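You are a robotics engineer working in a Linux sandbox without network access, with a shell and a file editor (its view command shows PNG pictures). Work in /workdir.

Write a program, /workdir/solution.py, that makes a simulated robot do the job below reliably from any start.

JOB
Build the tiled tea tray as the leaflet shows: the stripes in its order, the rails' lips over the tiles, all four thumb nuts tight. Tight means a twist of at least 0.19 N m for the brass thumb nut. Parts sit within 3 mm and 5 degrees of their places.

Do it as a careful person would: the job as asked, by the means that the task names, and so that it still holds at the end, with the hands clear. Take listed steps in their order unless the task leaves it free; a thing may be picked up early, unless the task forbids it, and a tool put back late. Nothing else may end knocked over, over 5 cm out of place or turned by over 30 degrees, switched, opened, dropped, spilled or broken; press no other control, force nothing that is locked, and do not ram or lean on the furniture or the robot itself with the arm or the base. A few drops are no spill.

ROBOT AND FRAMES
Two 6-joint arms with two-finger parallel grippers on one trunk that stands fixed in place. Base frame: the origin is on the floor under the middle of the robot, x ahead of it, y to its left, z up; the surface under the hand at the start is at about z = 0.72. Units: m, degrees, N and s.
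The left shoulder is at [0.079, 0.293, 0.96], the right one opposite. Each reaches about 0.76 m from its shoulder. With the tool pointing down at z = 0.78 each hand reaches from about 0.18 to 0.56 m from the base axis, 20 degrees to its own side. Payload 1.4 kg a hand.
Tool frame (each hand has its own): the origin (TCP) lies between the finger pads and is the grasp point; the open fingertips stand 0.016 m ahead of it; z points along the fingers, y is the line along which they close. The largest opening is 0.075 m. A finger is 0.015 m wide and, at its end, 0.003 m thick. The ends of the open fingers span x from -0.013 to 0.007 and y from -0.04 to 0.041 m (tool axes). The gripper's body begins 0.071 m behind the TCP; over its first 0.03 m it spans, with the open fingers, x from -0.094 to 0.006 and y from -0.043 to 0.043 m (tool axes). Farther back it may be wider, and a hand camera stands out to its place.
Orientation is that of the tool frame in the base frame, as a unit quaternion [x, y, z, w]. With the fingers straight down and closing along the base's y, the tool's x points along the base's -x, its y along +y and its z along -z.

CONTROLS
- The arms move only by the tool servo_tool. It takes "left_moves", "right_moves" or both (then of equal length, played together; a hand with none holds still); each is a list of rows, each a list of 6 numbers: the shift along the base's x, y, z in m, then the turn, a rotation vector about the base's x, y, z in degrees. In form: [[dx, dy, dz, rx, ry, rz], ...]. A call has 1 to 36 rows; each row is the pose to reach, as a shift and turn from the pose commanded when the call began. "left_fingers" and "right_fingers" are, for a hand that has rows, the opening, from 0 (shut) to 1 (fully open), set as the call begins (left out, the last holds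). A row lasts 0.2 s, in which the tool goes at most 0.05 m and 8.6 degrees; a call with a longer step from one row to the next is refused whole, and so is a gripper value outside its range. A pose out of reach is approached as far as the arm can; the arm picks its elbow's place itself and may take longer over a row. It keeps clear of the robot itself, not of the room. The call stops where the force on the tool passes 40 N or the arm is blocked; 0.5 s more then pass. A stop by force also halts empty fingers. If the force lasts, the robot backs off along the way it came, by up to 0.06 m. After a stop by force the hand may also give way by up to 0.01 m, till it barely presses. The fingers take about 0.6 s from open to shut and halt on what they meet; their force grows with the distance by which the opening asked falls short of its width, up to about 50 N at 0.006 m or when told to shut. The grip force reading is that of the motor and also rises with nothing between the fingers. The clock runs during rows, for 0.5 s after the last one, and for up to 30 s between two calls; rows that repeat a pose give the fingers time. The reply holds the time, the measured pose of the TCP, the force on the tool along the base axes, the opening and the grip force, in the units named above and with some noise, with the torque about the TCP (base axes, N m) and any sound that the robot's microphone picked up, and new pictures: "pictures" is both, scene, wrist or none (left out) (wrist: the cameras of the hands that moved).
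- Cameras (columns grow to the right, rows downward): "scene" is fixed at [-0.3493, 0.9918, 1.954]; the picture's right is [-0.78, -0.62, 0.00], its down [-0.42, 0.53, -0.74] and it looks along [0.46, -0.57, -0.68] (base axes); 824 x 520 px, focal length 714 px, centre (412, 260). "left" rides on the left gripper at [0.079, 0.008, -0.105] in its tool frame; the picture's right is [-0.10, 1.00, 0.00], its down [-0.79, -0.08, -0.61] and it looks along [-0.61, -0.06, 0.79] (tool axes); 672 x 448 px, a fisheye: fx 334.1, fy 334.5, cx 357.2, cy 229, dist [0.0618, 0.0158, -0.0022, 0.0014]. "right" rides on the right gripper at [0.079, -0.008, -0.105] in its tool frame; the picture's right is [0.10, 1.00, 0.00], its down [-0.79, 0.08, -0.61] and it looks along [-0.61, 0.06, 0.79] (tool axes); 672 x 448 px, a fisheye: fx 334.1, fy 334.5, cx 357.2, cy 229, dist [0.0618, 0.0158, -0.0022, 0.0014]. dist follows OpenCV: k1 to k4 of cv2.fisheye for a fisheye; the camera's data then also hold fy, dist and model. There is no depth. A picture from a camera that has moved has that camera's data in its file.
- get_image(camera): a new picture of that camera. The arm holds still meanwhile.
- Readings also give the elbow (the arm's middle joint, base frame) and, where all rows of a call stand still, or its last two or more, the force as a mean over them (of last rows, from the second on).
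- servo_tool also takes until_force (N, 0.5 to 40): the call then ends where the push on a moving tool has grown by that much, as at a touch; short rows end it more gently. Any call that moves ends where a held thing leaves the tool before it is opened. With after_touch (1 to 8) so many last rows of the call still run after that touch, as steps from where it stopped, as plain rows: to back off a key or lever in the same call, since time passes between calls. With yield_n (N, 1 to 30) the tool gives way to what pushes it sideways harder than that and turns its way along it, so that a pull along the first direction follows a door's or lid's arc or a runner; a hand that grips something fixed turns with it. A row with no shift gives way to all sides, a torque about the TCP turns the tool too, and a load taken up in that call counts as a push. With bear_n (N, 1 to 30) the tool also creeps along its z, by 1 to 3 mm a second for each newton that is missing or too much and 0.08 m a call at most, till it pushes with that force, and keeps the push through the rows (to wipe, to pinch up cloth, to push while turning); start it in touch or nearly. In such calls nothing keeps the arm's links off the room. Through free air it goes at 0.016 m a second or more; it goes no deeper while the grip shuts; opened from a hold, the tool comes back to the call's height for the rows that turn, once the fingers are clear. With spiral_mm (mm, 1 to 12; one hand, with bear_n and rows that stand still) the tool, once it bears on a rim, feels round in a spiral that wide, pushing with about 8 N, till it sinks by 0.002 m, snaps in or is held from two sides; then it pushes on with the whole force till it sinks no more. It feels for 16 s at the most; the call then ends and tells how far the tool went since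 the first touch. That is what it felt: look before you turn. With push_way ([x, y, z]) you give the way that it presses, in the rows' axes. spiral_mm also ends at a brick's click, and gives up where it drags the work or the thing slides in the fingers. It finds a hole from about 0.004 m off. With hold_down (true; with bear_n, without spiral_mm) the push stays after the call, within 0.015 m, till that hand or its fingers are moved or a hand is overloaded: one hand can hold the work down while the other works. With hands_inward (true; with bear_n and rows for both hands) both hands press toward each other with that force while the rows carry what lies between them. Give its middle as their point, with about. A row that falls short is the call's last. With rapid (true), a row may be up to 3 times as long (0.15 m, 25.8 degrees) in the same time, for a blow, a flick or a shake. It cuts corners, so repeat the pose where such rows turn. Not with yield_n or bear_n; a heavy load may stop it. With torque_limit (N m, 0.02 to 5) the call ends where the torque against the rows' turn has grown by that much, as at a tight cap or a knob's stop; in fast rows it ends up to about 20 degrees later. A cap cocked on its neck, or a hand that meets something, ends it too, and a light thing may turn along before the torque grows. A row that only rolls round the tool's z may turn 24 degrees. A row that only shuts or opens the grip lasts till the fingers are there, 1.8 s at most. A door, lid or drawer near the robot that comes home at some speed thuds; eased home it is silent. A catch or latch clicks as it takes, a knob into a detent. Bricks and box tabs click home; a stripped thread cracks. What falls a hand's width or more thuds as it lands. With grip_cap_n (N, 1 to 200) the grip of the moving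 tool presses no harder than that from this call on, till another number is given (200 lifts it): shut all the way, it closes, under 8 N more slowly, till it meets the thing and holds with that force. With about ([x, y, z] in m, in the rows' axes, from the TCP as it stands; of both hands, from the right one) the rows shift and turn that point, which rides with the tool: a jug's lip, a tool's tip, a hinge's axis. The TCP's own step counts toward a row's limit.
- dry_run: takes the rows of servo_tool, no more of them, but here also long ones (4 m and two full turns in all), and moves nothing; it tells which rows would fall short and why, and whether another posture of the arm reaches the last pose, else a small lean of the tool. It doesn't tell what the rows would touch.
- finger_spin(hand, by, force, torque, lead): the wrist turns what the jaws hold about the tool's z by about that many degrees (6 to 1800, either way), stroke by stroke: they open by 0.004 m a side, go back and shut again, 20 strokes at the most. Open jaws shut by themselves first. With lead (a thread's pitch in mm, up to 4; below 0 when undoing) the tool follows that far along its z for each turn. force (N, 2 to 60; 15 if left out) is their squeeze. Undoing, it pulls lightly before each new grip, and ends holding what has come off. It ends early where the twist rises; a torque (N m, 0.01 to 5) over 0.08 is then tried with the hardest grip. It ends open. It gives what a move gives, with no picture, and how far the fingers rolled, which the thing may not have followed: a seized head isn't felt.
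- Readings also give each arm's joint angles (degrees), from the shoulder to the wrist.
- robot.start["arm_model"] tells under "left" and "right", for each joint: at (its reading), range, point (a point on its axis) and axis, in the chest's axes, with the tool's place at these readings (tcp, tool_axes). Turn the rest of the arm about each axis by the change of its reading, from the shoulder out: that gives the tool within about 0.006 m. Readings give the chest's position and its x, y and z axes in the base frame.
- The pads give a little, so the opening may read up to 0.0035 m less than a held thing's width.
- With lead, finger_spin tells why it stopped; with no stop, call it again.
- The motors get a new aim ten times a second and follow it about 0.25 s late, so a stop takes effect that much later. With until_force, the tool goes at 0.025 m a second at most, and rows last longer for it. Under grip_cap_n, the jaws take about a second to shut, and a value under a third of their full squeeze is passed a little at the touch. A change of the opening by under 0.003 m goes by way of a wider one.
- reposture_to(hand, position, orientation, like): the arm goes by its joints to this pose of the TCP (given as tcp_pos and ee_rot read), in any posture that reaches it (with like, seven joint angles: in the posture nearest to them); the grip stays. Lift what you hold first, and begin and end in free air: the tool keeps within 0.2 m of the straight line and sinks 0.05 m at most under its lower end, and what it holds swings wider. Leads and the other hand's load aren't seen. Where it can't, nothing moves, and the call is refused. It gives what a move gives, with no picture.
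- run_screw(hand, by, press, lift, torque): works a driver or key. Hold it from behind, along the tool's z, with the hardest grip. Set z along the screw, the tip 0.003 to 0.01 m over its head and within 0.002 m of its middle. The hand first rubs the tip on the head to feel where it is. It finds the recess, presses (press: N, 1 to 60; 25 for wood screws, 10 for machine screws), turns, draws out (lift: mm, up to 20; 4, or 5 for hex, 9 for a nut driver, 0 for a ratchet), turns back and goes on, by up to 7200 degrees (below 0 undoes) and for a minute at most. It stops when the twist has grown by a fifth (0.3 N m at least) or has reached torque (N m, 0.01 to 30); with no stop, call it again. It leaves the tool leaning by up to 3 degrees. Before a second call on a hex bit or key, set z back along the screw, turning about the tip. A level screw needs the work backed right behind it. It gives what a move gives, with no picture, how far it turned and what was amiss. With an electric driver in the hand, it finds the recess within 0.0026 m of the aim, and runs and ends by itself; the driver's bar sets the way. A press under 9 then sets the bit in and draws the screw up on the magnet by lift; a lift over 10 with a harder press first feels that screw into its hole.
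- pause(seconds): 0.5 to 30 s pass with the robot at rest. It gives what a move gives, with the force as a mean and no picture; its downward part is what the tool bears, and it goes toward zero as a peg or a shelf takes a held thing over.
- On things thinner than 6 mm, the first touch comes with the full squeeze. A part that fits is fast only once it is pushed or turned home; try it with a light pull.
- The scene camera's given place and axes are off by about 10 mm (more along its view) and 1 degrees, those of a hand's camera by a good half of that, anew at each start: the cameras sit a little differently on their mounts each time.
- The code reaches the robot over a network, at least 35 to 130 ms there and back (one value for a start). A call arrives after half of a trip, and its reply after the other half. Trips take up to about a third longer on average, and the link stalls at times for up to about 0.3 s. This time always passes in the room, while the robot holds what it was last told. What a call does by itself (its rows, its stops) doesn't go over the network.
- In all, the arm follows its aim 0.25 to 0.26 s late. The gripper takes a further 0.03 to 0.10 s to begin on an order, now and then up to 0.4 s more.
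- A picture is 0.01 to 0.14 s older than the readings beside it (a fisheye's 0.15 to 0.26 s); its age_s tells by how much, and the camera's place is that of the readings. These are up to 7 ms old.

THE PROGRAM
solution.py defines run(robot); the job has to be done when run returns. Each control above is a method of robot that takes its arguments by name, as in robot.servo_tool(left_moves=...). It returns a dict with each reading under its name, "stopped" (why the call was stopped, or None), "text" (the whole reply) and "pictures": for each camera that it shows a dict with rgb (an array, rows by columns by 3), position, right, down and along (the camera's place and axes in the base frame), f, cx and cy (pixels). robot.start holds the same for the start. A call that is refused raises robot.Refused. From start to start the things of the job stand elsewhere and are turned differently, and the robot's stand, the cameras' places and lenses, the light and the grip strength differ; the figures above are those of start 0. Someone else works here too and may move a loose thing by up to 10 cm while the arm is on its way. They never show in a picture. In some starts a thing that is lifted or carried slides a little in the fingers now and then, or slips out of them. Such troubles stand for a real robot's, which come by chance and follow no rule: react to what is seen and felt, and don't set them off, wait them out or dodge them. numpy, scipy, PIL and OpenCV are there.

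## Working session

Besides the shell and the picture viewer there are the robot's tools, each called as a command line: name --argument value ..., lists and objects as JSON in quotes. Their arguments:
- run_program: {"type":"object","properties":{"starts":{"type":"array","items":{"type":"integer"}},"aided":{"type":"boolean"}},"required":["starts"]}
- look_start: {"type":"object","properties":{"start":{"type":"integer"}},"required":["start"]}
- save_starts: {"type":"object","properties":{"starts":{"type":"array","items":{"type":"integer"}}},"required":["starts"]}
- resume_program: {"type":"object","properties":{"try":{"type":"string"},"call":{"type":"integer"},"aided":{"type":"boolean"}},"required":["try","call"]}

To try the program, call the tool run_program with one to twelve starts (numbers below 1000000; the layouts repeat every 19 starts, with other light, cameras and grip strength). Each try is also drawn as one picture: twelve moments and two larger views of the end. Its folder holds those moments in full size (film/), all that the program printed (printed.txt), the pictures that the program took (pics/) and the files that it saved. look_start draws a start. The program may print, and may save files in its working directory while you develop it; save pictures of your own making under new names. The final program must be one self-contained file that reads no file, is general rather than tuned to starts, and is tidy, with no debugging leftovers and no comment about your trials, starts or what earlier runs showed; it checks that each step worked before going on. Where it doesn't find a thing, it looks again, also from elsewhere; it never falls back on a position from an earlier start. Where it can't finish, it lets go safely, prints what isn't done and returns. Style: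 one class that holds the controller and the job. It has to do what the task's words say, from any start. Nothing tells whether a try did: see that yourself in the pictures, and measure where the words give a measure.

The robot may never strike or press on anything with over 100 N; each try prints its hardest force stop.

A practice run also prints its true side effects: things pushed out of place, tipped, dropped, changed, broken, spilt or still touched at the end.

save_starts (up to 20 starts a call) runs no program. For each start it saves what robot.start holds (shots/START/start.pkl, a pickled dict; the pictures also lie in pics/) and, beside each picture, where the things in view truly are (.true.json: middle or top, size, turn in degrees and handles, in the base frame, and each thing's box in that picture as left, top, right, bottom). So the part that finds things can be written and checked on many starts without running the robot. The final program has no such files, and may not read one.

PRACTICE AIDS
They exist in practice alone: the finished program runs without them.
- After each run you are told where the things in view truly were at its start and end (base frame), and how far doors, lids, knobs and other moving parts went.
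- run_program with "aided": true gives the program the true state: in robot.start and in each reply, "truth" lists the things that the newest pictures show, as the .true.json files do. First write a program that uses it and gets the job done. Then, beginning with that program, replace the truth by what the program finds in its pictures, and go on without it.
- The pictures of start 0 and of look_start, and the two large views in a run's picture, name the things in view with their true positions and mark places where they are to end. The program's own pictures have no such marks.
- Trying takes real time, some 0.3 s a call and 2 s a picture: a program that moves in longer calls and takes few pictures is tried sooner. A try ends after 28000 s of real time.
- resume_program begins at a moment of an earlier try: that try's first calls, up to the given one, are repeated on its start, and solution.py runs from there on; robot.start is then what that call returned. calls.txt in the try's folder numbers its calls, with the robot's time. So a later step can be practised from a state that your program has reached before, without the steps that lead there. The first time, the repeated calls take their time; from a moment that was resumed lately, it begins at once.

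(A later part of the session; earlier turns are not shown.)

run_program --starts '[130,131,132,133,135,136,137,138,139,140,141,951]'

```text
start 130: the program ran to its end; ended at 1405 s after 338 calls; force stops 1, the hardest at 45 N; side effects: wash basket tipped; wash basket on the floor; wash basket was pushed out of place; wash basket was dropped, not set down; picture: runs/020_start130/film.png
truly, at the start (base frame, m): walnut base board middle [0.476, -0.108, 0.746], turned -90.0 degrees; wide white tile middle [0.588, 0.142, 0.733], turned -90.0 degrees; narrow grey tile middle [0.633, 0.029, 0.729], turned 24.0 degrees; wide white tile middle [0.588, 0.269, 0.733], turned -90.0 degrees; narrow black tile middle [0.588, 0.229, 0.733], turned -90.0 degrees; wide beige tile middle [0.588, 0.189, 0.733], turned -90.0 degrees; narrow black tile middle [0.432, 0.149, 0.733], turned -90.0 degrees; wide white tile middle [0.432, 0.109, 0.733], turned -90.0 degrees; narrow grey tile middle [0.588, 0.309, 0.733], turned -90.0 degrees; wide beige tile middle [0.432, 0.222, 0.733], turned -90.0 degrees; narrow grey tile middle [0.432, 0.182, 0.733], turned -90.0 degrees; wide white tile middle [0.432, 0.269, 0.733], turned -90.0 degrees; narrow black tile middle [0.399, 0.324, 0.733], turned -90.0 degrees; long rail middle [0.53, -0.33, 0.735], turned 0.0 degrees; handle bar middle [0.6, -0.453, 0.749], turned -90.0 degrees; long rail middle [0.53, -0.388, 0.735], turned 0.0 degrees
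truly, at the end (base frame, m): walnut base board middle [0.476, -0.109, 0.746], turned -90.0 degrees; wide white tile middle [0.585, 0.113, 0.733], turned -92.0 degrees; narrow grey tile middle [0.477, -0.146, 0.735], turned -89.0 degrees; wide white tile middle [0.477, -0.122, 0.735], turned -89.0 degrees; narrow black tile middle [0.588, 0.2, 0.733], turned -92.0 degrees; wide beige tile middle [0.64, 0.158, 0.733], turned -93.0 degrees; narrow black tile middle [0.477, -0.099, 0.735], turned -89.0 degrees; wide white tile middle [0.476, -0.03, 0.735], turned -90.0 degrees; narrow grey tile middle [0.586, 0.263, 0.733], turned -105.0 degrees; wide beige tile middle [0.477, -0.076, 0.735], turned -89.0 degrees; narrow grey tile middle [0.476, -0.007, 0.735], turned -90.0 degrees; wide white tile middle [0.476, 0.017, 0.735], turned -90.0 degrees; narrow black tile middle [0.476, -0.053, 0.735], turned -90.0 degrees; long rail middle [0.53, -0.332, 0.735], turned 0.0 degrees; handle bar middle [0.599, -0.455, 0.749], turned -90.0 degrees; long rail middle [0.529, -0.39, 0.735], turned 0.0 degrees
.move(arm, self.lifted(arm, here, height), above, goal, **options)
  File "solution.py", line 1546, in move
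    return self.servo(arm, commands, **options)
           ~~~~~~~~~~^^^^^^^^^^^^^^^^^^^^^^^^^^
  File "solution.py", line 1512, in servo
    reply = self.robot.servo_tool(**options)
  File "solution.py", line 2723, in call
    self.keep(name, k, r)
    ~~~~~~~~~^^^^^^^^^^^^
  File "solution.py", line 2749, in _capped
    if _S.t > 2400 or _S.t - _S.begun > 700: raise SystemError('time cap')
                                             ^^^^^^^^^^^^^^^^^^^^^^^^^^^^^
SystemError: time cap

calls 338 t 1404.8 wall 3876 cpu 535

start 131: the program ran to its end; ended at 1952 s after 682 calls; force stops 0; side effects: none; picture: runs/020_start131/film.png
truly, at the start (base frame, m): walnut base board middle [0.469, -0.016, 0.746], turned -87.0 degrees; wide white tile middle [0.588, 0.241, 0.733], turned -90.0 degrees; narrow grey tile middle [0.699, 0.18, 0.725], turned 9.0 degrees; wide white tile middle [0.588, 0.368, 0.733], turned -90.0 degrees; narrow black tile middle [0.61, 0.096, 0.725], turned -173.0 degrees; wide beige tile middle [0.588, 0.288, 0.733], turned -90.0 degrees; narrow black tile middle [0.432, 0.248, 0.733], turned -90.0 degrees; wide white tile middle [0.432, 0.208, 0.733], turned -90.0 degrees; narrow grey tile middle [0.774, 0.341, 0.725], turned -17.0 degrees; wide beige tile middle [0.432, 0.321, 0.733], turned -90.0 degrees; narrow grey tile middle [0.432, 0.281, 0.733], turned -90.0 degrees; wide white tile middle [0.432, 0.368, 0.733], turned -90.0 degrees; narrow black tile middle [0.432, 0.408, 0.733], turned -90.0 degrees; long rail middle [0.53, -0.23, 0.735], turned 0.0 degrees; handle bar middle [0.6, -0.353, 0.749], turned -90.0 degrees; long rail middle [0.53, -0.288, 0.735], turned 0.0 degrees
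truly, at the end (base frame, m): walnut base board middle [0.471, -0.017, 0.746], turned -88.0 degrees; wide white tile middle [0.472, -0.031, 0.735], turned -88.0 degrees; narrow grey tile middle [0.473, -0.055, 0.735], turned 92.0 degrees; wide white tile middle [0.476, -0.124, 0.735], turned -87.0 degrees; narrow black tile middle [0.476, -0.149, 0.735], turned -88.0 degrees; wide beige tile middle [0.473, -0.078, 0.735], turned -87.0 degrees; narrow black tile middle [0.469, 0.039, 0.735], turned -87.0 degrees; wide white tile middle [0.468, 0.062, 0.735], turned -87.0 degrees; narrow grey tile middle [0.475, -0.101, 0.735], turned -87.0 degrees; wide beige tile middle [0.469, 0.016, 0.735], turned -88.0 degrees; narrow grey tile middle [0.466, 0.085, 0.735], turned -87.0 degrees; wide white tile middle [0.465, 0.109, 0.735], turned -87.0 degrees; narrow black tile middle [0.47, -0.007, 0.735], turned -88.0 degrees; long rail middle [0.551, -0.014, 0.74], turned 92.0 degrees; handle bar middle [0.464, 0.136, 0.768], turned -87.0 degrees; long rail middle [0.39, -0.02, 0.74], turned -88.0 degrees
The tray is built.
calls 682 t 1951.7 wall 3583 cpu 302

start 132: the program ran to its end; ended at 1606 s after 618 calls; force stops 0; side effects: none; picture: runs/020_start132/film.png
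truly, at the start (base frame, m): walnut base board middle [0.365, 0.001, 0.746], turned -89.0 degrees; wide white tile middle [0.488, 0.241, 0.733], turned -90.0 degrees; narrow grey tile middle [0.587, 0.077, 0.725], turned 86.0 degrees; wide white tile middle [0.637, 0.199, 0.725], turned 18.0 degrees; narrow black tile middle [0.488, 0.328, 0.733], turned -90.0 degrees; wide beige tile middle [0.488, 0.288, 0.733], turned -90.0 degrees; narrow black tile middle [0.332, 0.248, 0.733], turned -90.0 degrees; wide white tile middle [0.332, 0.208, 0.733], turned -90.0 degrees; narrow grey tile middle [0.537, 0.363, 0.733], turned 92.0 degrees; wide beige tile middle [0.332, 0.321, 0.733], turned -90.0 degrees; narrow grey tile middle [0.332, 0.281, 0.733], turned -90.0 degrees; wide white tile middle [0.332, 0.368, 0.733], turned -90.0 degrees; narrow black tile middle [0.235, 0.323, 0.725], turned -3.0 degrees; long rail middle [0.43, -0.23, 0.735], turned 0.0 degrees; handle bar middle [0.5, -0.353, 0.749], turned -90.0 degrees; long rail middle [0.43, -0.288, 0.735], turned 0.0 degrees
truly, at the end (base frame, m): walnut base board middle [0.366, 0.001, 0.746], turned -90.0 degrees; wide white tile middle [0.366, -0.014, 0.735], turned -89.0 degrees; narrow grey tile middle [0.367, -0.084, 0.735], turned 91.0 degrees; wide white tile middle [0.367, -0.107, 0.735], turned 91.0 degrees; narrow black tile middle [0.366, -0.13, 0.735], turned -89.0 degrees; wide beige tile middle [0.367, -0.061, 0.735], turned -89.0 degrees; narrow black tile middle [0.366, 0.009, 0.735], turned -90.0 degrees; wide white tile middle [0.365, 0.08, 0.735], turned -90.0 degrees; narrow grey tile middle [0.366, -0.037, 0.735], turned 91.0 degrees; wide beige tile middle [0.366, 0.033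, 0.735], turned -89.0 degrees; narrow grey tile middle [0.365, 0.103, 0.735], turned -89.0 degrees; wide white tile middle [0.365, 0.126, 0.735], turned -89.0 degrees; narrow black tile middle [0.366, 0.056, 0.735], turned -89.0 degrees; long rail middle [0.446, 0.001, 0.74], turned 90.0 degrees; handle bar middle [0.364, 0.153, 0.768], turned -90.0 degrees; long rail middle [0.285, 0.0, 0.74], turned -90.0 degrees
The tray is built.
calls 618 t 1606.1 wall 2932 cpu 215

start 133: the program ran to its end; ended at 1782 s after 636 calls; force stops 0; side effects: none; picture: runs/020_start133/film.png
truly, at the start (base frame, m): walnut base board middle [0.42, -0.06, 0.746], turned -90.0 degrees; wide white tile middle [0.537, 0.188, 0.733], turned -89.0 degrees; narrow grey tile middle [0.6, 0.121, 0.731], turned -112.0 degrees; wide white tile middle [0.535, 0.315, 0.733], turned -89.0 degrees; narrow black tile middle [0.536, 0.275, 0.733], turned -89.0 degrees; wide beige tile middle [0.662, 0.246, 0.725], turned -5.0 degrees; narrow black tile middle [0.381, 0.193, 0.733], turned -89.0 degrees; wide white tile middle [0.382, 0.153, 0.733], turned -89.0 degrees; narrow grey tile middle [0.534, 0.355, 0.733], turned -89.0 degrees; wide beige tile middle [0.38, 0.266, 0.733], turned -89.0 degrees; narrow grey tile middle [0.38, 0.226, 0.733], turned -89.0 degrees; wide white tile middle [0.379, 0.313, 0.733], turned -89.0 degrees; narrow black tile middle [0.378, 0.353, 0.733], turned -89.0 degrees; long rail middle [0.48, -0.28, 0.735], turned 0.0 degrees; handle bar middle [0.55, -0.403, 0.749], turned -90.0 degrees; long rail middle [0.48, -0.338, 0.735], turned 0.0 degrees
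truly, at the end (base frame, m): walnut base board middle [0.42, -0.06, 0.746], turned -90.0 degrees; wide white tile middle [0.421, -0.168, 0.735], turned -90.0 degrees; narrow grey tile middle [0.42, -0.144, 0.735], turned -90.0 degrees; wide white tile middle [0.42, -0.075, 0.735], turned -90.0 degrees; narrow black tile middle [0.421, -0.192, 0.735], turned -90.0 degrees; wide beige tile middle [0.421, -0.121, 0.735], turned -90.0 degrees; narrow black tile middle [0.42, -0.052, 0.735], turned -90.0 degrees; wide white tile middle [0.42, 0.019, 0.735], turned -90.0 degrees; narrow grey tile middle [0.421, -0.098, 0.735], turned -90.0 degrees; wide beige tile middle [0.421, -0.028, 0.735], turned -90.0 degrees; narrow grey tile middle [0.42, 0.042, 0.735], turned -90.0 degrees; wide white tile middle [0.42, 0.065, 0.735], turned -90.0 degrees; narrow black tile middle [0.42, -0.005, 0.735], turned -90.0 degrees; long rail middle [0.339, -0.06, 0.74], turned -90.0 degrees; handle bar middle [0.421, 0.094, 0.768], turned -90.0 degrees; long rail middle [0.501, -0.06, 0.74], turned 90.0 degrees
The tray is built.
calls 636 t 1781.5 wall 3268 cpu 286

start 135: the program ran to its end; ended at 1647 s after 627 calls; force stops 0; side effects: none; picture: runs/020_start135/film.png
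truly, at the start (base frame, m): walnut base board middle [0.424, 0.046, 0.746], turned -87.0 degrees; wide white tile middle [0.597, 0.324, 0.733], turned -81.0 degrees; narrow grey tile middle [0.538, 0.252, 0.733], turned -90.0 degrees; wide white tile middle [0.538, 0.419, 0.733], turned -90.0 degrees; narrow black tile middle [0.538, 0.379, 0.733], turned -90.0 degrees; wide beige tile middle [0.614, 0.097, 0.725], turned -78.0 degrees; narrow black tile middle [0.382, 0.299, 0.733], turned -90.0 degrees; wide white tile middle [0.382, 0.259, 0.733], turned -90.0 degrees; narrow grey tile middle [0.538, 0.459, 0.733], turned -90.0 degrees; wide beige tile middle [0.382, 0.372, 0.733], turned -90.0 degrees; narrow grey tile middle [0.382, 0.332, 0.733], turned -90.0 degrees; wide white tile middle [0.382, 0.419, 0.733], turned -90.0 degrees; narrow black tile middle [0.367, 0.466, 0.733], turned 90.0 degrees; long rail middle [0.48, -0.18, 0.735], turned 0.0 degrees; handle bar middle [0.55, -0.303, 0.749], turned -90.0 degrees; long rail middle [0.48, -0.238, 0.735], turned 0.0 degrees
truly, at the end (base frame, m): walnut base board middle [0.423, 0.046, 0.746], turned -87.0 degrees; wide white tile middle [0.429, -0.063, 0.735], turned -87.0 degrees; narrow black tile middle [0.43, -0.086, 0.735], turned -87.0 degrees; wide beige tile middle [0.427, -0.016, 0.735], turned -87.0 degrees; narrow grey tile middle [0.428, -0.04, 0.735], turned -87.0 degrees; long rail middle [0.503, 0.051, 0.74], turned 93.0 degrees; long rail middle [0.343, 0.041, 0.74], turned -87.0 degrees; handle bar middle [0.43, -0.108, 0.768], turned -87.0 degrees; brass thumb nut middle [0.498, 0.203, 0.766], turned 160.0 degrees; brass thumb nut middle [0.513, -0.103, 0.766], turned 49.0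 degrees; orange t-shirt middle [0.428, 0.665, 0.751]; tile board middle [0.46, 0.355, 0.724], turned -90.0 degrees; frame parts board middle [0.48, -0.275, 0.724], turned -90.0 degrees; wash basket middle [0.55, 0.655, 0.762], turned -90.0 degrees
The tray is built.
calls 627 t 1647.0 wall 3038 cpu 240

start 136: the program ran to its end; ended at 1630 s after 615 calls; force stops 0; side effects: none; picture: runs/020_start136/film.png
truly, at the start (base frame, m): walnut base board middle [0.43, 0.045, 0.746], turned -88.0 degrees; wide white tile middle [0.538, 0.292, 0.733], turned -90.0 degrees; narrow grey tile middle [0.602, 0.161, 0.725], turned 139.0 degrees; wide white tile middle [0.538, 0.419, 0.733], turned -90.0 degrees; narrow black tile middle [0.538, 0.379, 0.733], turned -90.0 degrees; wide beige tile middle [0.538, 0.339, 0.733], turned -90.0 degrees; narrow black tile middle [0.382, 0.299, 0.733], turned -90.0 degrees; wide white tile middle [0.382, 0.259, 0.733], turned -90.0 degrees; narrow grey tile middle [0.538, 0.459, 0.733], turned -90.0 degrees; wide beige tile middle [0.382, 0.372, 0.733], turned -90.0 degrees; narrow grey tile middle [0.656, 0.317, 0.725], turned -170.0 degrees; wide white tile middle [0.382, 0.419, 0.733], turned -90.0 degrees; narrow black tile middle [0.382, 0.459, 0.733], turned -90.0 degrees; long rail middle [0.48, -0.18, 0.735], turned 0.0 degrees; handle bar middle [0.55, -0.303, 0.749], turned -90.0 degrees; long rail middle [0.48, -0.238, 0.735], turned 0.0 degrees
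truly, at the end (base frame, m): walnut base board middle [0.43, 0.045, 0.746], turned -89.0 degrees; wide white tile middle [0.431, 0.031, 0.735], turned -89.0 degrees; narrow grey tile middle [0.431, 0.008, 0.735], turned 91.0 degrees; wide white tile middle [0.433, -0.063, 0.735], turned -89.0 degrees; narrow black tile middle [0.433, -0.087, 0.735], turned -89.0 degrees; wide beige tile middle [0.432, -0.017, 0.735], turned -89.0 degrees; narrow black tile middle [0.429, 0.1, 0.735], turned -88.0 degrees; wide white tile middle [0.428, 0.17, 0.735], turned -89.0 degrees; narrow grey tile middle [0.428, 0.147, 0.735], turned -89.0 degrees; wide beige tile middle [0.43, 0.077, 0.735], turned -88.0 degrees; narrow grey tile middle [0.432, -0.04, 0.735], turned -89.0 degrees; wide white tile middle [0.429, 0.123, 0.735], turned -89.0 degrees; narrow black tile middle [0.43, 0.054, 0.735], turned -88.0 degrees; long rail middle [0.51, 0.047, 0.74], turned 91.0 degrees; handle bar middle [0.428, 0.198, 0.768], turned 91.0 degrees; long rail middle [0.349, 0.043, 0.74], turned -89.0 degrees
The tray is built.
calls 615 t 1629.8 wall 3046 cpu 235

start 137: the program ran to its end; ended at 1625 s after 593 calls; force stops 0; side effects: none; picture: runs/020_start137/film.png
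truly, at the start (base frame, m): walnut base board middle [0.37, 0.04, 0.746], turned -90.0 degrees; wide white tile middle [0.55, 0.138, 0.725], turned 159.0 degrees; narrow grey tile middle [0.537, 0.271, 0.733], turned -93.0 degrees; wide white tile middle [0.482, 0.42, 0.733], turned -89.0 degrees; narrow black tile middle [0.483, 0.38, 0.733], turned -89.0 degrees; wide beige tile middle [0.484, 0.34, 0.733], turned -89.0 degrees; narrow black tile middle [0.243, 0.113, 0.725], turned 172.0 degrees; wide white tile middle [0.33, 0.257, 0.733], turned -89.0 degrees; narrow grey tile middle [0.481, 0.46, 0.733], turned -89.0 degrees; wide beige tile middle [0.327, 0.37, 0.733], turned -89.0 degrees; narrow grey tile middle [0.328, 0.33, 0.733], turned -89.0 degrees; wide white tile middle [0.326, 0.417, 0.733], turned -89.0 degrees; narrow black tile middle [0.325, 0.457, 0.733], turned -89.0 degrees; long rail middle [0.43, -0.18, 0.735], turned 0.0 degrees; handle bar middle [0.5, -0.303, 0.749], turned -90.0 degrees; long rail middle [0.43, -0.238, 0.735], turned 0.0 degrees
truly, at the end (base frame, m): walnut base board middle [0.368, 0.041, 0.746], turned -91.0 degrees; wide white tile middle [0.367, -0.067, 0.735], turned -91.0 degrees; narrow grey tile middle [0.367, -0.044, 0.735], turned -91.0 degrees; wide white tile middle [0.369, 0.026, 0.735], turned -91.0 degrees; narrow black tile middle [0.367, -0.092, 0.735], turned -91.0 degrees; wide beige tile middle [0.368, -0.02, 0.735], turned -91.0 degrees; narrow black tile middle [0.37, 0.096, 0.735], turned -91.0 degrees; wide white tile middle [0.371, 0.166, 0.735], turned -91.0 degrees; narrow grey tile middle [0.368, 0.003, 0.735], turned -91.0 degrees; wide beige tile middle [0.37, 0.072, 0.735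], turned -91.0 degrees; narrow grey tile middle [0.371, 0.143, 0.735], turned -91.0 degrees; wide white tile middle [0.37, 0.119, 0.735], turned -91.0 degrees; narrow black tile middle [0.369, 0.049, 0.735], turned -91.0 degrees; long rail middle [0.449, 0.039, 0.74], turned 89.0 degrees; handle bar middle [0.371, 0.193, 0.768], turned 89.0 degrees; long rail middle [0.288, 0.042, 0.74], turned -91.0 degrees
The tray is built.
calls 593 t 1624.6 wall 2970 cpu 208

start 138: the program ran to its end; ended at 1750 s after 608 calls; force stops 0; side effects: none; picture: runs/020_start138/film.png
truly, at the start (base frame, m): walnut base board middle [0.461, 0.087, 0.746], turned -94.0 degrees; wide white tile middle [0.582, 0.342, 0.733], turned -89.0 degrees; narrow grey tile middle [0.582, 0.302, 0.733], turned -89.0 degrees; wide white tile middle [0.581, 0.469, 0.733], turned -89.0 degrees; narrow black tile middle [0.722, 0.234, 0.725], turned 19.0 degrees; wide beige tile middle [0.582, 0.389, 0.733], turned -89.0 degrees; narrow black tile middle [0.426, 0.348, 0.733], turned -89.0 degrees; wide white tile middle [0.426, 0.308, 0.733], turned -89.0 degrees; narrow grey tile middle [0.58, 0.509, 0.733], turned -89.0 degrees; wide beige tile middle [0.425, 0.421, 0.733], turned -89.0 degrees; narrow grey tile middle [0.426, 0.381, 0.733], turned -89.0 degrees; wide white tile middle [0.425, 0.468, 0.733], turned -89.0 degrees; narrow black tile middle [0.424, 0.508, 0.733], turned -89.0 degrees; long rail middle [0.53, -0.13, 0.735], turned 0.0 degrees; handle bar middle [0.6, -0.253, 0.749], turned -90.0 degrees; long rail middle [0.53, -0.188, 0.735], turned 0.0 degrees
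truly, at the end (base frame, m): walnut base board middle [0.461, 0.087, 0.746], turned -95.0 degrees; wide white tile middle [0.461, 0.072, 0.735], turned -94.0 degrees; narrow grey tile middle [0.459, 0.049, 0.735], turned -95.0 degrees; wide white tile middle [0.453, -0.022, 0.735], turned -94.0 degrees; narrow black tile middle [0.451, -0.045, 0.735], turned 86.0 degrees; wide beige tile middle [0.457, 0.026, 0.735], turned -95.0 degrees; narrow black tile middle [0.466, 0.142, 0.735], turned -94.0 degrees; wide white tile middle [0.472, 0.212, 0.735], turned -95.0 degrees; narrow grey tile middle [0.455, 0.003, 0.735], turned -94.0 degrees; wide beige tile middle [0.464, 0.118, 0.735], turned -95.0 degrees; narrow grey tile middle [0.47, 0.189, 0.735], turned -95.0 degrees; wide white tile middle [0.468, 0.165, 0.735], turned -94.0 degrees; narrow black tile middle [0.462, 0.095, 0.735], turned -95.0 degrees; long rail middle [0.542, 0.08, 0.74], turned 85.0 degrees; handle bar middle [0.449, -0.066, 0.768], turned -94.0 degrees; long rail middle [0.381, 0.093, 0.74], turned -95.0 degrees
The tray is built.
calls 608 t 1750.2 wall 3262 cpu 286

start 139: the program ran to its end; ended at 1549 s after 566 calls; force stops 0; side effects: none; picture: runs/020_start139/film.png
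truly, at the start (base frame, m): walnut base board middle [0.37, -0.01, 0.746], turned -90.0 degrees; wide white tile middle [0.488, 0.242, 0.733], turned -90.0 degrees; narrow grey tile middle [0.488, 0.202, 0.733], turned -90.0 degrees; wide white tile middle [0.488, 0.369, 0.733], turned -90.0 degrees; narrow black tile middle [0.488, 0.329, 0.733], turned -90.0 degrees; wide beige tile middle [0.488, 0.289, 0.733], turned -90.0 degrees; narrow black tile middle [0.546, 0.107, 0.725], turned 139.0 degrees; wide white tile middle [0.332, 0.209, 0.733], turned -90.0 degrees; narrow grey tile middle [0.488, 0.409, 0.733], turned -90.0 degrees; wide beige tile middle [0.332, 0.322, 0.733], turned -90.0 degrees; narrow grey tile middle [0.332, 0.282, 0.733], turned -90.0 degrees; wide white tile middle [0.332, 0.369, 0.733], turned -90.0 degrees; narrow black tile middle [0.332, 0.409, 0.733], turned -90.0 degrees; long rail middle [0.43, -0.23, 0.735], turned 0.0 degrees; handle bar middle [0.5, -0.353, 0.749], turned -90.0 degrees; long rail middle [0.43, -0.288, 0.735], turned 0.0 degrees
truly, at the end (base frame, m): walnut base board middle [0.37, -0.009, 0.746], turned -90.0 degrees; wide white tile middle [0.37, -0.025, 0.735], turned -90.0 degrees; narrow grey tile middle [0.37, -0.048, 0.735], turned -90.0 degrees; wide white tile middle [0.37, -0.118, 0.735], turned -90.0 degrees; narrow black tile middle [0.37, -0.001, 0.735], turned -90.0 degrees; wide beige tile middle [0.37, -0.071, 0.735], turned -90.0 degrees; narrow black tile middle [0.37, -0.141, 0.735], turned 90.0 degrees; wide white tile middle [0.369, 0.069, 0.735], turned -90.0 degrees; narrow grey tile middle [0.37, -0.095, 0.735], turned -90.0 degrees; wide beige tile middle [0.37, 0.022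, 0.735], turned -90.0 degrees; narrow grey tile middle [0.37, 0.092, 0.735], turned -90.0 degrees; wide white tile middle [0.371, 0.115, 0.735], turned -90.0 degrees; narrow black tile middle [0.37, 0.045, 0.735], turned -90.0 degrees; long rail middle [0.45, -0.01, 0.74], turned 90.0 degrees; handle bar middle [0.37, 0.145, 0.768], turned -90.0 degrees; long rail middle [0.289, -0.008, 0.74], turned -90.0 degrees
The tray is built.
calls 566 t 1548.8 wall 2881 cpu 200

start 140: the program ran to its end; ended at 1725 s after 651 calls; force stops 0; side effects: none; picture: runs/020_start140/film.png
truly, at the start (base frame, m): walnut base board middle [0.461, 0.008, 0.746], turned -89.0 degrees; wide white tile middle [0.65, 0.141, 0.725], turned 93.0 degrees; narrow grey tile middle [0.594, 0.208, 0.733], turned -90.0 degrees; wide white tile middle [0.593, 0.375, 0.733], turned -90.0 degrees; narrow black tile middle [0.593, 0.335, 0.733], turned -90.0 degrees; wide beige tile middle [0.593, 0.295, 0.733], turned -90.0 degrees; narrow black tile middle [0.438, 0.254, 0.733], turned -90.0 degrees; wide white tile middle [0.438, 0.214, 0.733], turned -90.0 degrees; narrow grey tile middle [0.592, 0.415, 0.733], turned -90.0 degrees; wide beige tile middle [0.437, 0.327, 0.733], turned -90.0 degrees; narrow grey tile middle [0.437, 0.287, 0.733], turned -90.0 degrees; wide white tile middle [0.437, 0.374, 0.733], turned -90.0 degrees; narrow black tile middle [0.436, 0.414, 0.733], turned -90.0 degrees; long rail middle [0.53, -0.23, 0.735], turned 0.0 degrees; handle bar middle [0.6, -0.353, 0.749], turned -90.0 degrees; long rail middle [0.53, -0.288, 0.735], turned 0.0 degrees
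truly, at the end (base frame, m): walnut base board middle [0.46, 0.009, 0.746], turned -90.0 degrees; wide white tile middle [0.461, -0.1, 0.735], turned 91.0 degrees; narrow grey tile middle [0.461, -0.029, 0.735], turned -90.0 degrees; wide white tile middle [0.461, -0.006, 0.735], turned -90.0 degrees; narrow black tile middle [0.461, -0.123, 0.735], turned -89.0 degrees; wide beige tile middle [0.461, -0.053, 0.735], turned -90.0 degrees; narrow black tile middle [0.461, 0.064, 0.735], turned -89.0 degrees; wide white tile middle [0.46, 0.087, 0.735], turned -90.0 degrees; narrow grey tile middle [0.46, -0.076, 0.735], turned -90.0 degrees; wide beige tile middle [0.461, 0.04, 0.735], turned -90.0 degrees; narrow grey tile middle [0.46, 0.11, 0.735], turned -90.0 degrees; wide white tile middle [0.46, 0.134, 0.735], turned -90.0 degrees; narrow black tile middle [0.46, 0.017, 0.735], turned -90.0 degrees; long rail middle [0.541, 0.009, 0.74], turned 90.0 degrees; handle bar middle [0.461, 0.161, 0.768], turned 90.0 degrees; long rail middle [0.38, 0.009, 0.74], turned -90.0 degrees
The tray is built.
calls 651 t 1724.9 wall 3323 cpu 227

start 141: the program ran to its end; ended at 1786 s after 691 calls; force stops 0; side effects: inlay nut1 is still touched; picture: runs/020_start141/film.png
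truly, at the start (base frame, m): walnut base board middle [0.47, 0.09, 0.746], turned -90.0 degrees; wide white tile middle [0.598, 0.352, 0.733], turned -89.0 degrees; narrow grey tile middle [0.598, 0.312, 0.733], turned -89.0 degrees; wide white tile middle [0.596, 0.479, 0.733], turned -89.0 degrees; narrow black tile middle [0.649, 0.207, 0.725], turned 19.0 degrees; wide beige tile middle [0.597, 0.399, 0.733], turned -89.0 degrees; narrow black tile middle [0.442, 0.357, 0.733], turned -89.0 degrees; wide white tile middle [0.442, 0.317, 0.733], turned -89.0 degrees; narrow grey tile middle [0.596, 0.519, 0.733], turned -89.0 degrees; wide beige tile middle [0.441, 0.43, 0.733], turned -89.0 degrees; narrow grey tile middle [0.441, 0.39, 0.733], turned -89.0 degrees; wide white tile middle [0.44, 0.477, 0.733], turned -89.0 degrees; narrow black tile middle [0.44, 0.517, 0.733], turned -89.0 degrees; long rail middle [0.53, -0.13, 0.735], turned 0.0 degrees; handle bar middle [0.6, -0.253, 0.749], turned -90.0 degrees; long rail middle [0.53, -0.188, 0.735], turned 0.0 degrees
truly, at the end (base frame, m): walnut base board middle [0.47, 0.09, 0.746], turned -90.0 degrees; wide white tile middle [0.47, 0.075, 0.735], turned -90.0 degrees; narrow grey tile middle [0.471, 0.052, 0.735], turned -90.0 degrees; wide white tile middle [0.47, -0.018, 0.735], turned -89.0 degrees; narrow black tile middle [0.47, -0.041, 0.735], turned 91.0 degrees; wide beige tile middle [0.471, 0.028, 0.735], turned -90.0 degrees; narrow black tile middle [0.47, 0.145, 0.735], turned -90.0 degrees; wide white tile middle [0.47, 0.215, 0.735], turned -90.0 degrees; narrow grey tile middle [0.47, 0.005, 0.735], turned -89.0 degrees; wide beige tile middle [0.47, 0.122, 0.735], turned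 -90.0 degrees; narrow grey tile middle [0.47, 0.192, 0.735], turned -90.0 degrees; wide white tile middle [0.47, 0.168, 0.735], turned -90.0 degrees; narrow black tile middle [0.47, 0.098, 0.735], turned -90.0 degrees; long rail middle [0.551, 0.089, 0.74], turned 90.0 degrees; handle bar middle [0.469, -0.064, 0.768], turned -90.0 degrees; long rail middle [0.39, 0.089, 0.74], turned -90.0 degrees
^^^^^^^^^^^^^^^^^
  File "solution.py", line 1552, in correct
    return self.servo(arm, [nudged(arm.command, step)] * 2, **options)
           ~~~~~~~~~~^^^^^^^^^^^^^^^^^^^^^^^^^^^^^^^^^^^^^^^^^^^^^^^^^
  File "solution.py", line 1512, in servo
    reply = self.robot.servo_tool(**options)
  File "solution.py", line 2723, in call
    self.keep(name, k, r)
    ~~~~~~~~~^^^^^^^^^^^^
  File "solution.py", line 2749, in _capped
    if _S.t > 2400 or _S.t - _S.begun > 700: raise SystemError('time cap')
                                             ^^^^^^^^^^^^^^^^^^^^^^^^^^^^^
SystemError: time cap

calls 691 t 1785.7 wall 3679 cpu 372

start 951: the program ran to its end; ended at 2279 s after 732 calls; force stops 0; side effects: none; picture: runs/020_start951/film.png
truly, at the start (base frame, m): walnut base board middle [0.361, -0.375, 0.746], turned -135.0 degrees; wide white tile middle [0.615, -0.389, 0.731], turned 139.0 degrees; narrow grey tile middle [0.538, -0.383, 0.725], turned 148.0 degrees; wide white tile middle [0.712, -0.19, 0.733], turned -135.0 degrees; narrow black tile middle [0.684, -0.219, 0.733], turned -135.0 degrees; wide beige tile middle [0.655, -0.247, 0.733], turned -135.0 degrees; narrow black tile middle [0.517, -0.165, 0.733], turned -135.0 degrees; wide white tile middle [0.488, -0.193, 0.733], turned -135.0 degrees; narrow grey tile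 middle [0.74, -0.162, 0.733], turned -135.0 degrees; wide beige tile middle [0.568, -0.113, 0.733], turned -135.0 degrees; narrow grey tile middle [0.54, -0.142, 0.733], turned -135.0 degrees; wide white tile middle [0.601, -0.08, 0.733], turned -135.0 degrees; narrow black tile middle [0.63, -0.052, 0.733], turned -135.0 degrees; long rail middle [0.248, -0.573, 0.735], turned -45.0 degrees; handle bar middle [0.21, -0.709, 0.749], turned -135.0 degrees; long rail middle [0.207, -0.614, 0.735], turned -45.0 degrees
truly, at the end (base frame, m): walnut base board middle [0.395, -0.417, 0.746], turned -133.0 degrees; wide white tile middle [0.449, -0.358, 0.735], turned 48.0 degrees; narrow grey tile middle [0.464, -0.341, 0.735], turned 47.0 degrees; wide white tile middle [0.322, -0.495, 0.735], turned -133.0 degrees; narrow black tile middle [0.306, -0.512, 0.735], turned -133.0 degrees; wide beige tile middle [0.354, -0.461, 0.735], turned -133.0 degrees; narrow black tile middle [0.433, -0.375, 0.735], turned -132.0 degrees; wide white tile middle [0.48, -0.324, 0.735], turned -133.0 degrees; narrow grey tile middle [0.338, -0.478, 0.735], turned -133.0 degrees; wide beige tile middle [0.417, -0.392, 0.735], turned -132.0 degrees; narrow grey tile middle [0.369, -0.444, 0.735], turned -133.0 degrees; wide white tile middle [0.385, -0.427, 0.735], turned -133.0 degrees; narrow black tile middle [0.401, -0.41, 0.735], turned -133.0 degrees; long rail middle [0.336, -0.362, 0.74], turned -133.0 degrees; handle bar middle [0.499, -0.305, 0.768], turned -133.0 degrees; long rail middle [0.455, -0.471, 0.74], turned 47.0 degrees
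Gave up, as the nut is not where it was.  Not done: nut 4
calls 732 t 2279.5 wall 3789 cpu 505
```

```bash
cd /workdir
grep -E "STEP|TROUBLE|RAKE|PUSH|scan|stopped" runs/020_start130/log.txt | cut -c1-200 | head -70
```

```text
   0    0.0 STEP 0 the survey of the kit
  28  112.5 STEP 1 tile 1
  43  167.1 STEP 2 tile 2
  59  192.3 STEP 3 tile 3
  74  217.0 STEP 4 tile 4
  88  243.7 STEP 5 tile 5
 117  299.5 STEP 6 tile 6
 137  337.7 STEP 7 tile 7
 164  404.0 STEP 8 tile 8
 166  424.4    . l [548.0 327.6 820.8 0.1] lag [0.0 0.0 -0.0 0.0 0.0 0.0] F [-5.2 1.5 3.3] Mz 0.01 G 1 gap 27.4 stopped in row 17 (left hand): the force on the tool passed its limit at 45 N (the readi
 166  424.4 TROUBLE the left hand was stopped
 170  442.2 TROUBLE something beside the tile is in the way of the fingers
 174  452.5 scan [583.1 308.0 720.0] found tile-grey [586.5 272.3 728.8 174.4] 0.48 missing []
 175  472.6 TROUBLE the tile is not where it was
 179  482.3 scan [579.3 273.5 720.0] found missing [('tile', 'grey')]
 181  495.4 scan [389.7 220.8 720.0] found missing [('tile', 'grey')]
 184  513.3 scan [670.6 -8.1 720.0] found missing [('tile', 'grey')]
 187  533.0 scan [669.8 191.9 720.0] found tile-grey [626.9 13.6 732.5 121.0] 0.47 missing [('tile', 'grey')]
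 189  549.1 scan [626.9 13.6 720.0] found missing [('tile', 'grey')]
 191  563.4 scan [509.2 331.3 720.0] found tile-grey [577.8 1.6 733.2 84.2] 0.68 missing []
 193  580.7 TROUBLE the tile is not where it was
 198  598.9 scan [574.4 2.7 720.0] found missing [('tile', 'grey')]
 200  612.2 scan [389.7 220.8 720.0] found tile-grey [575.6 -6.5 733.6 84.2] 0.51 missing []
 205  636.5 TROUBLE the fingers missed the tile
 209  648.6 scan [573.5 -5.5 720.0] found tile-grey [591.5 -8.0 721.3 87.4] 0.73 missing []
 233  699.6 STEP 9 tile 9
 235  715.3 TROUBLE the tile is not where it was
 239  725.5 scan [584.3 190.5 720.0] found missing [('tile', 'beige')]
 241  740.8 scan [389.7 220.8 720.0] found tile-beige [566.6 -14.6 732.4 77.3] 0.41 missing [('tile', 'beige')]
 244  762.2 scan [670.6 -8.1 720.0] found tile-beige [584.0 158.9 727.5 -1.4] 0.47 missing [('tile', 'beige')]
 247  783.4 scan [669.8 191.9 720.0] found tile-beige [582.0 156.4 735.9 178.3] 0.49 missing [('tile', 'beige')]
 249  799.0 scan [509.2 331.3 720.0] found tile-beige [584.0 158.8 728.8 178.2] 0.79 missing []
 249  799.0 TROUBLE the tile is out of reach
 253  818.7 scan [584.0 158.8 720.0] found missing [('tile', 'beige')]
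 255  838.2 scan [389.7 220.8 720.0] found tile-beige [566.5 -13.3 732.3 76.9] 0.41 missing [('tile', 'beige')]
 258  860.0 scan [670.6 -8.1 720.0] found tile-beige [900.9 -121.3 720.0 172.6] 0.56 missing [('tile', 'beige')]
 258  860.0 scan [900.9 -121.3 720.0] found missing [('tile', 'beige')]
 261  881.3 scan [669.8 191.9 720.0] found tile-beige [581.7 156.5 736.1 -1.7] 0.49 missing [('tile', 'beige')]
 263  897.7 scan [509.2 331.3 720.0] found tile-beige [583.8 158.7 728.9 178.1] 0.74 missing []
 263  897.7 TROUBLE the tile is out of reach
 267  914.9 scan [583.8 158.7 720.0] found missing [('tile', 'beige')]
 269  929.6 scan [389.7 220.8 720.0] found missing [('tile', 'beige')]
 272  949.5 scan [670.6 -8.1 720.0] found tile-beige-TIPPED [845.3 -153.8 720.0 170.1] 0.47 missing [('tile', 'beige')]
 274  966.9 scan [845.3 -153.8 720.0] found tile-beige-TIPPED [849.5 -150.0 720.2 169.5] 0.48 missing [('tile', 'beige')]
 277  986.4 scan [669.8 191.9 720.0] found tile-beige [581.9 155.4 735.9 -1.8] 0.47 missing [('tile', 'beige')]
 279 1001.6 scan [509.2 331.3 720.0] found tile-beige [583.6 158.9 729.1 178.0] 0.66 missing []
 279 1001.6 RAKE tile-beige [583.6 158.9 729.1 178.0] merit 11.13 [634.0 157.2 729.1 178.0]
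 279 1001.6 PUSH tile-beige right [513.7 161.4 739.1] [1.0 -0.0 0.0] 50.40 cost 6.96
 288 1039.5 scan [634.0 157.2 720.0] found missing [('tile', 'beige')]
 290 1056.0 scan [389.7 220.8 720.0] found tile-beige-TIPPED [305.2 290.3 719.9 90.2] 0.40 missing [('tile', 'beige')]
 293 1077.5 scan [670.6 -8.1 720.0] found tile-beige [893.7 -121.0 719.9 172.6] 0.55 missing [('tile', 'beige')]
 293 1077.5 scan [893.7 -121.0 720.0] found missing [('tile', 'beige')]
 296 1100.1 scan [669.8 191.9 720.0] found tile-beige [581.1 -15.7 726.8 87.0] 0.41 missing [('tile', 'beige')]
 298 1114.6 scan [509.2 331.3 720.0] found missing [('tile', 'beige')]
 300 1130.5 scan [529.9 171.3 720.0] found missing [('tile', 'beige')]
 303 1148.2 scan [400.7 -29.2 720.0] found tile-beige [636.3 154.1 737.1 176.0] 0.44 missing [('tile', 'beige')]
 305 1166.3 scan [392.3 -439.2 720.0] found missing [('tile', 'beige')]
 307 1185.6 scan [671.4 -208.1 720.0] found missing [('tile', 'beige')]
 309 1198.0 scan [672.2 -408.1 720.0] found tile-beige [460.4 -301.7 724.3 -0.7] 0.50 missing [('tile', 'beige')]
 311 1213.9 scan [460.4 -301.7 720.0] found tile-beige [333.9 -438.9 729.2 91.6] 0.47 missing [('tile', 'beige')]
 313 1230.8 scan [333.9 -438.9 720.0] found missing [('tile', 'beige')]
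 315 1249.3 scan [512.8 -548.7 720.0] found missing [('tile', 'beige')]
 317 1259.9 scan [532.1 -388.7 720.0] found missing [('tile', 'beige')]
 319 1277.5 scan [401.3 -189.2 720.0] found tile-beige [604.3 -286.2 758.7 -41.4] 0.64 missing []
 320 1292.0 TROUBLE the tile is not where it was
 324 1302.5 scan [600.8 -282.3 720.0] found missing [('tile', 'beige')]
 327 1320.8 scan [389.7 220.8 720.0] found tile-beige [565.1 -13.1 732.8 77.0] 0.41 missing [('tile', 'beige')]
 330 1341.1 scan [670.6 -8.1 720.0] found tile-beige [487.2 -267.7 733.0 -0.4] 0.47 missing [('tile', 'beige')]
 332 1356.2 scan [487.2 -267.7 720.0] found tile-beige [610.1 -252.0 732.8 129.8] 0.47 missing [('tile', 'beige')]
 335 1379.2 scan [669.8 191.9 720.0] found tile-beige [633.9 156.7 736.8 -2.4] 0.42 missing [('tile', 'beige')]
```

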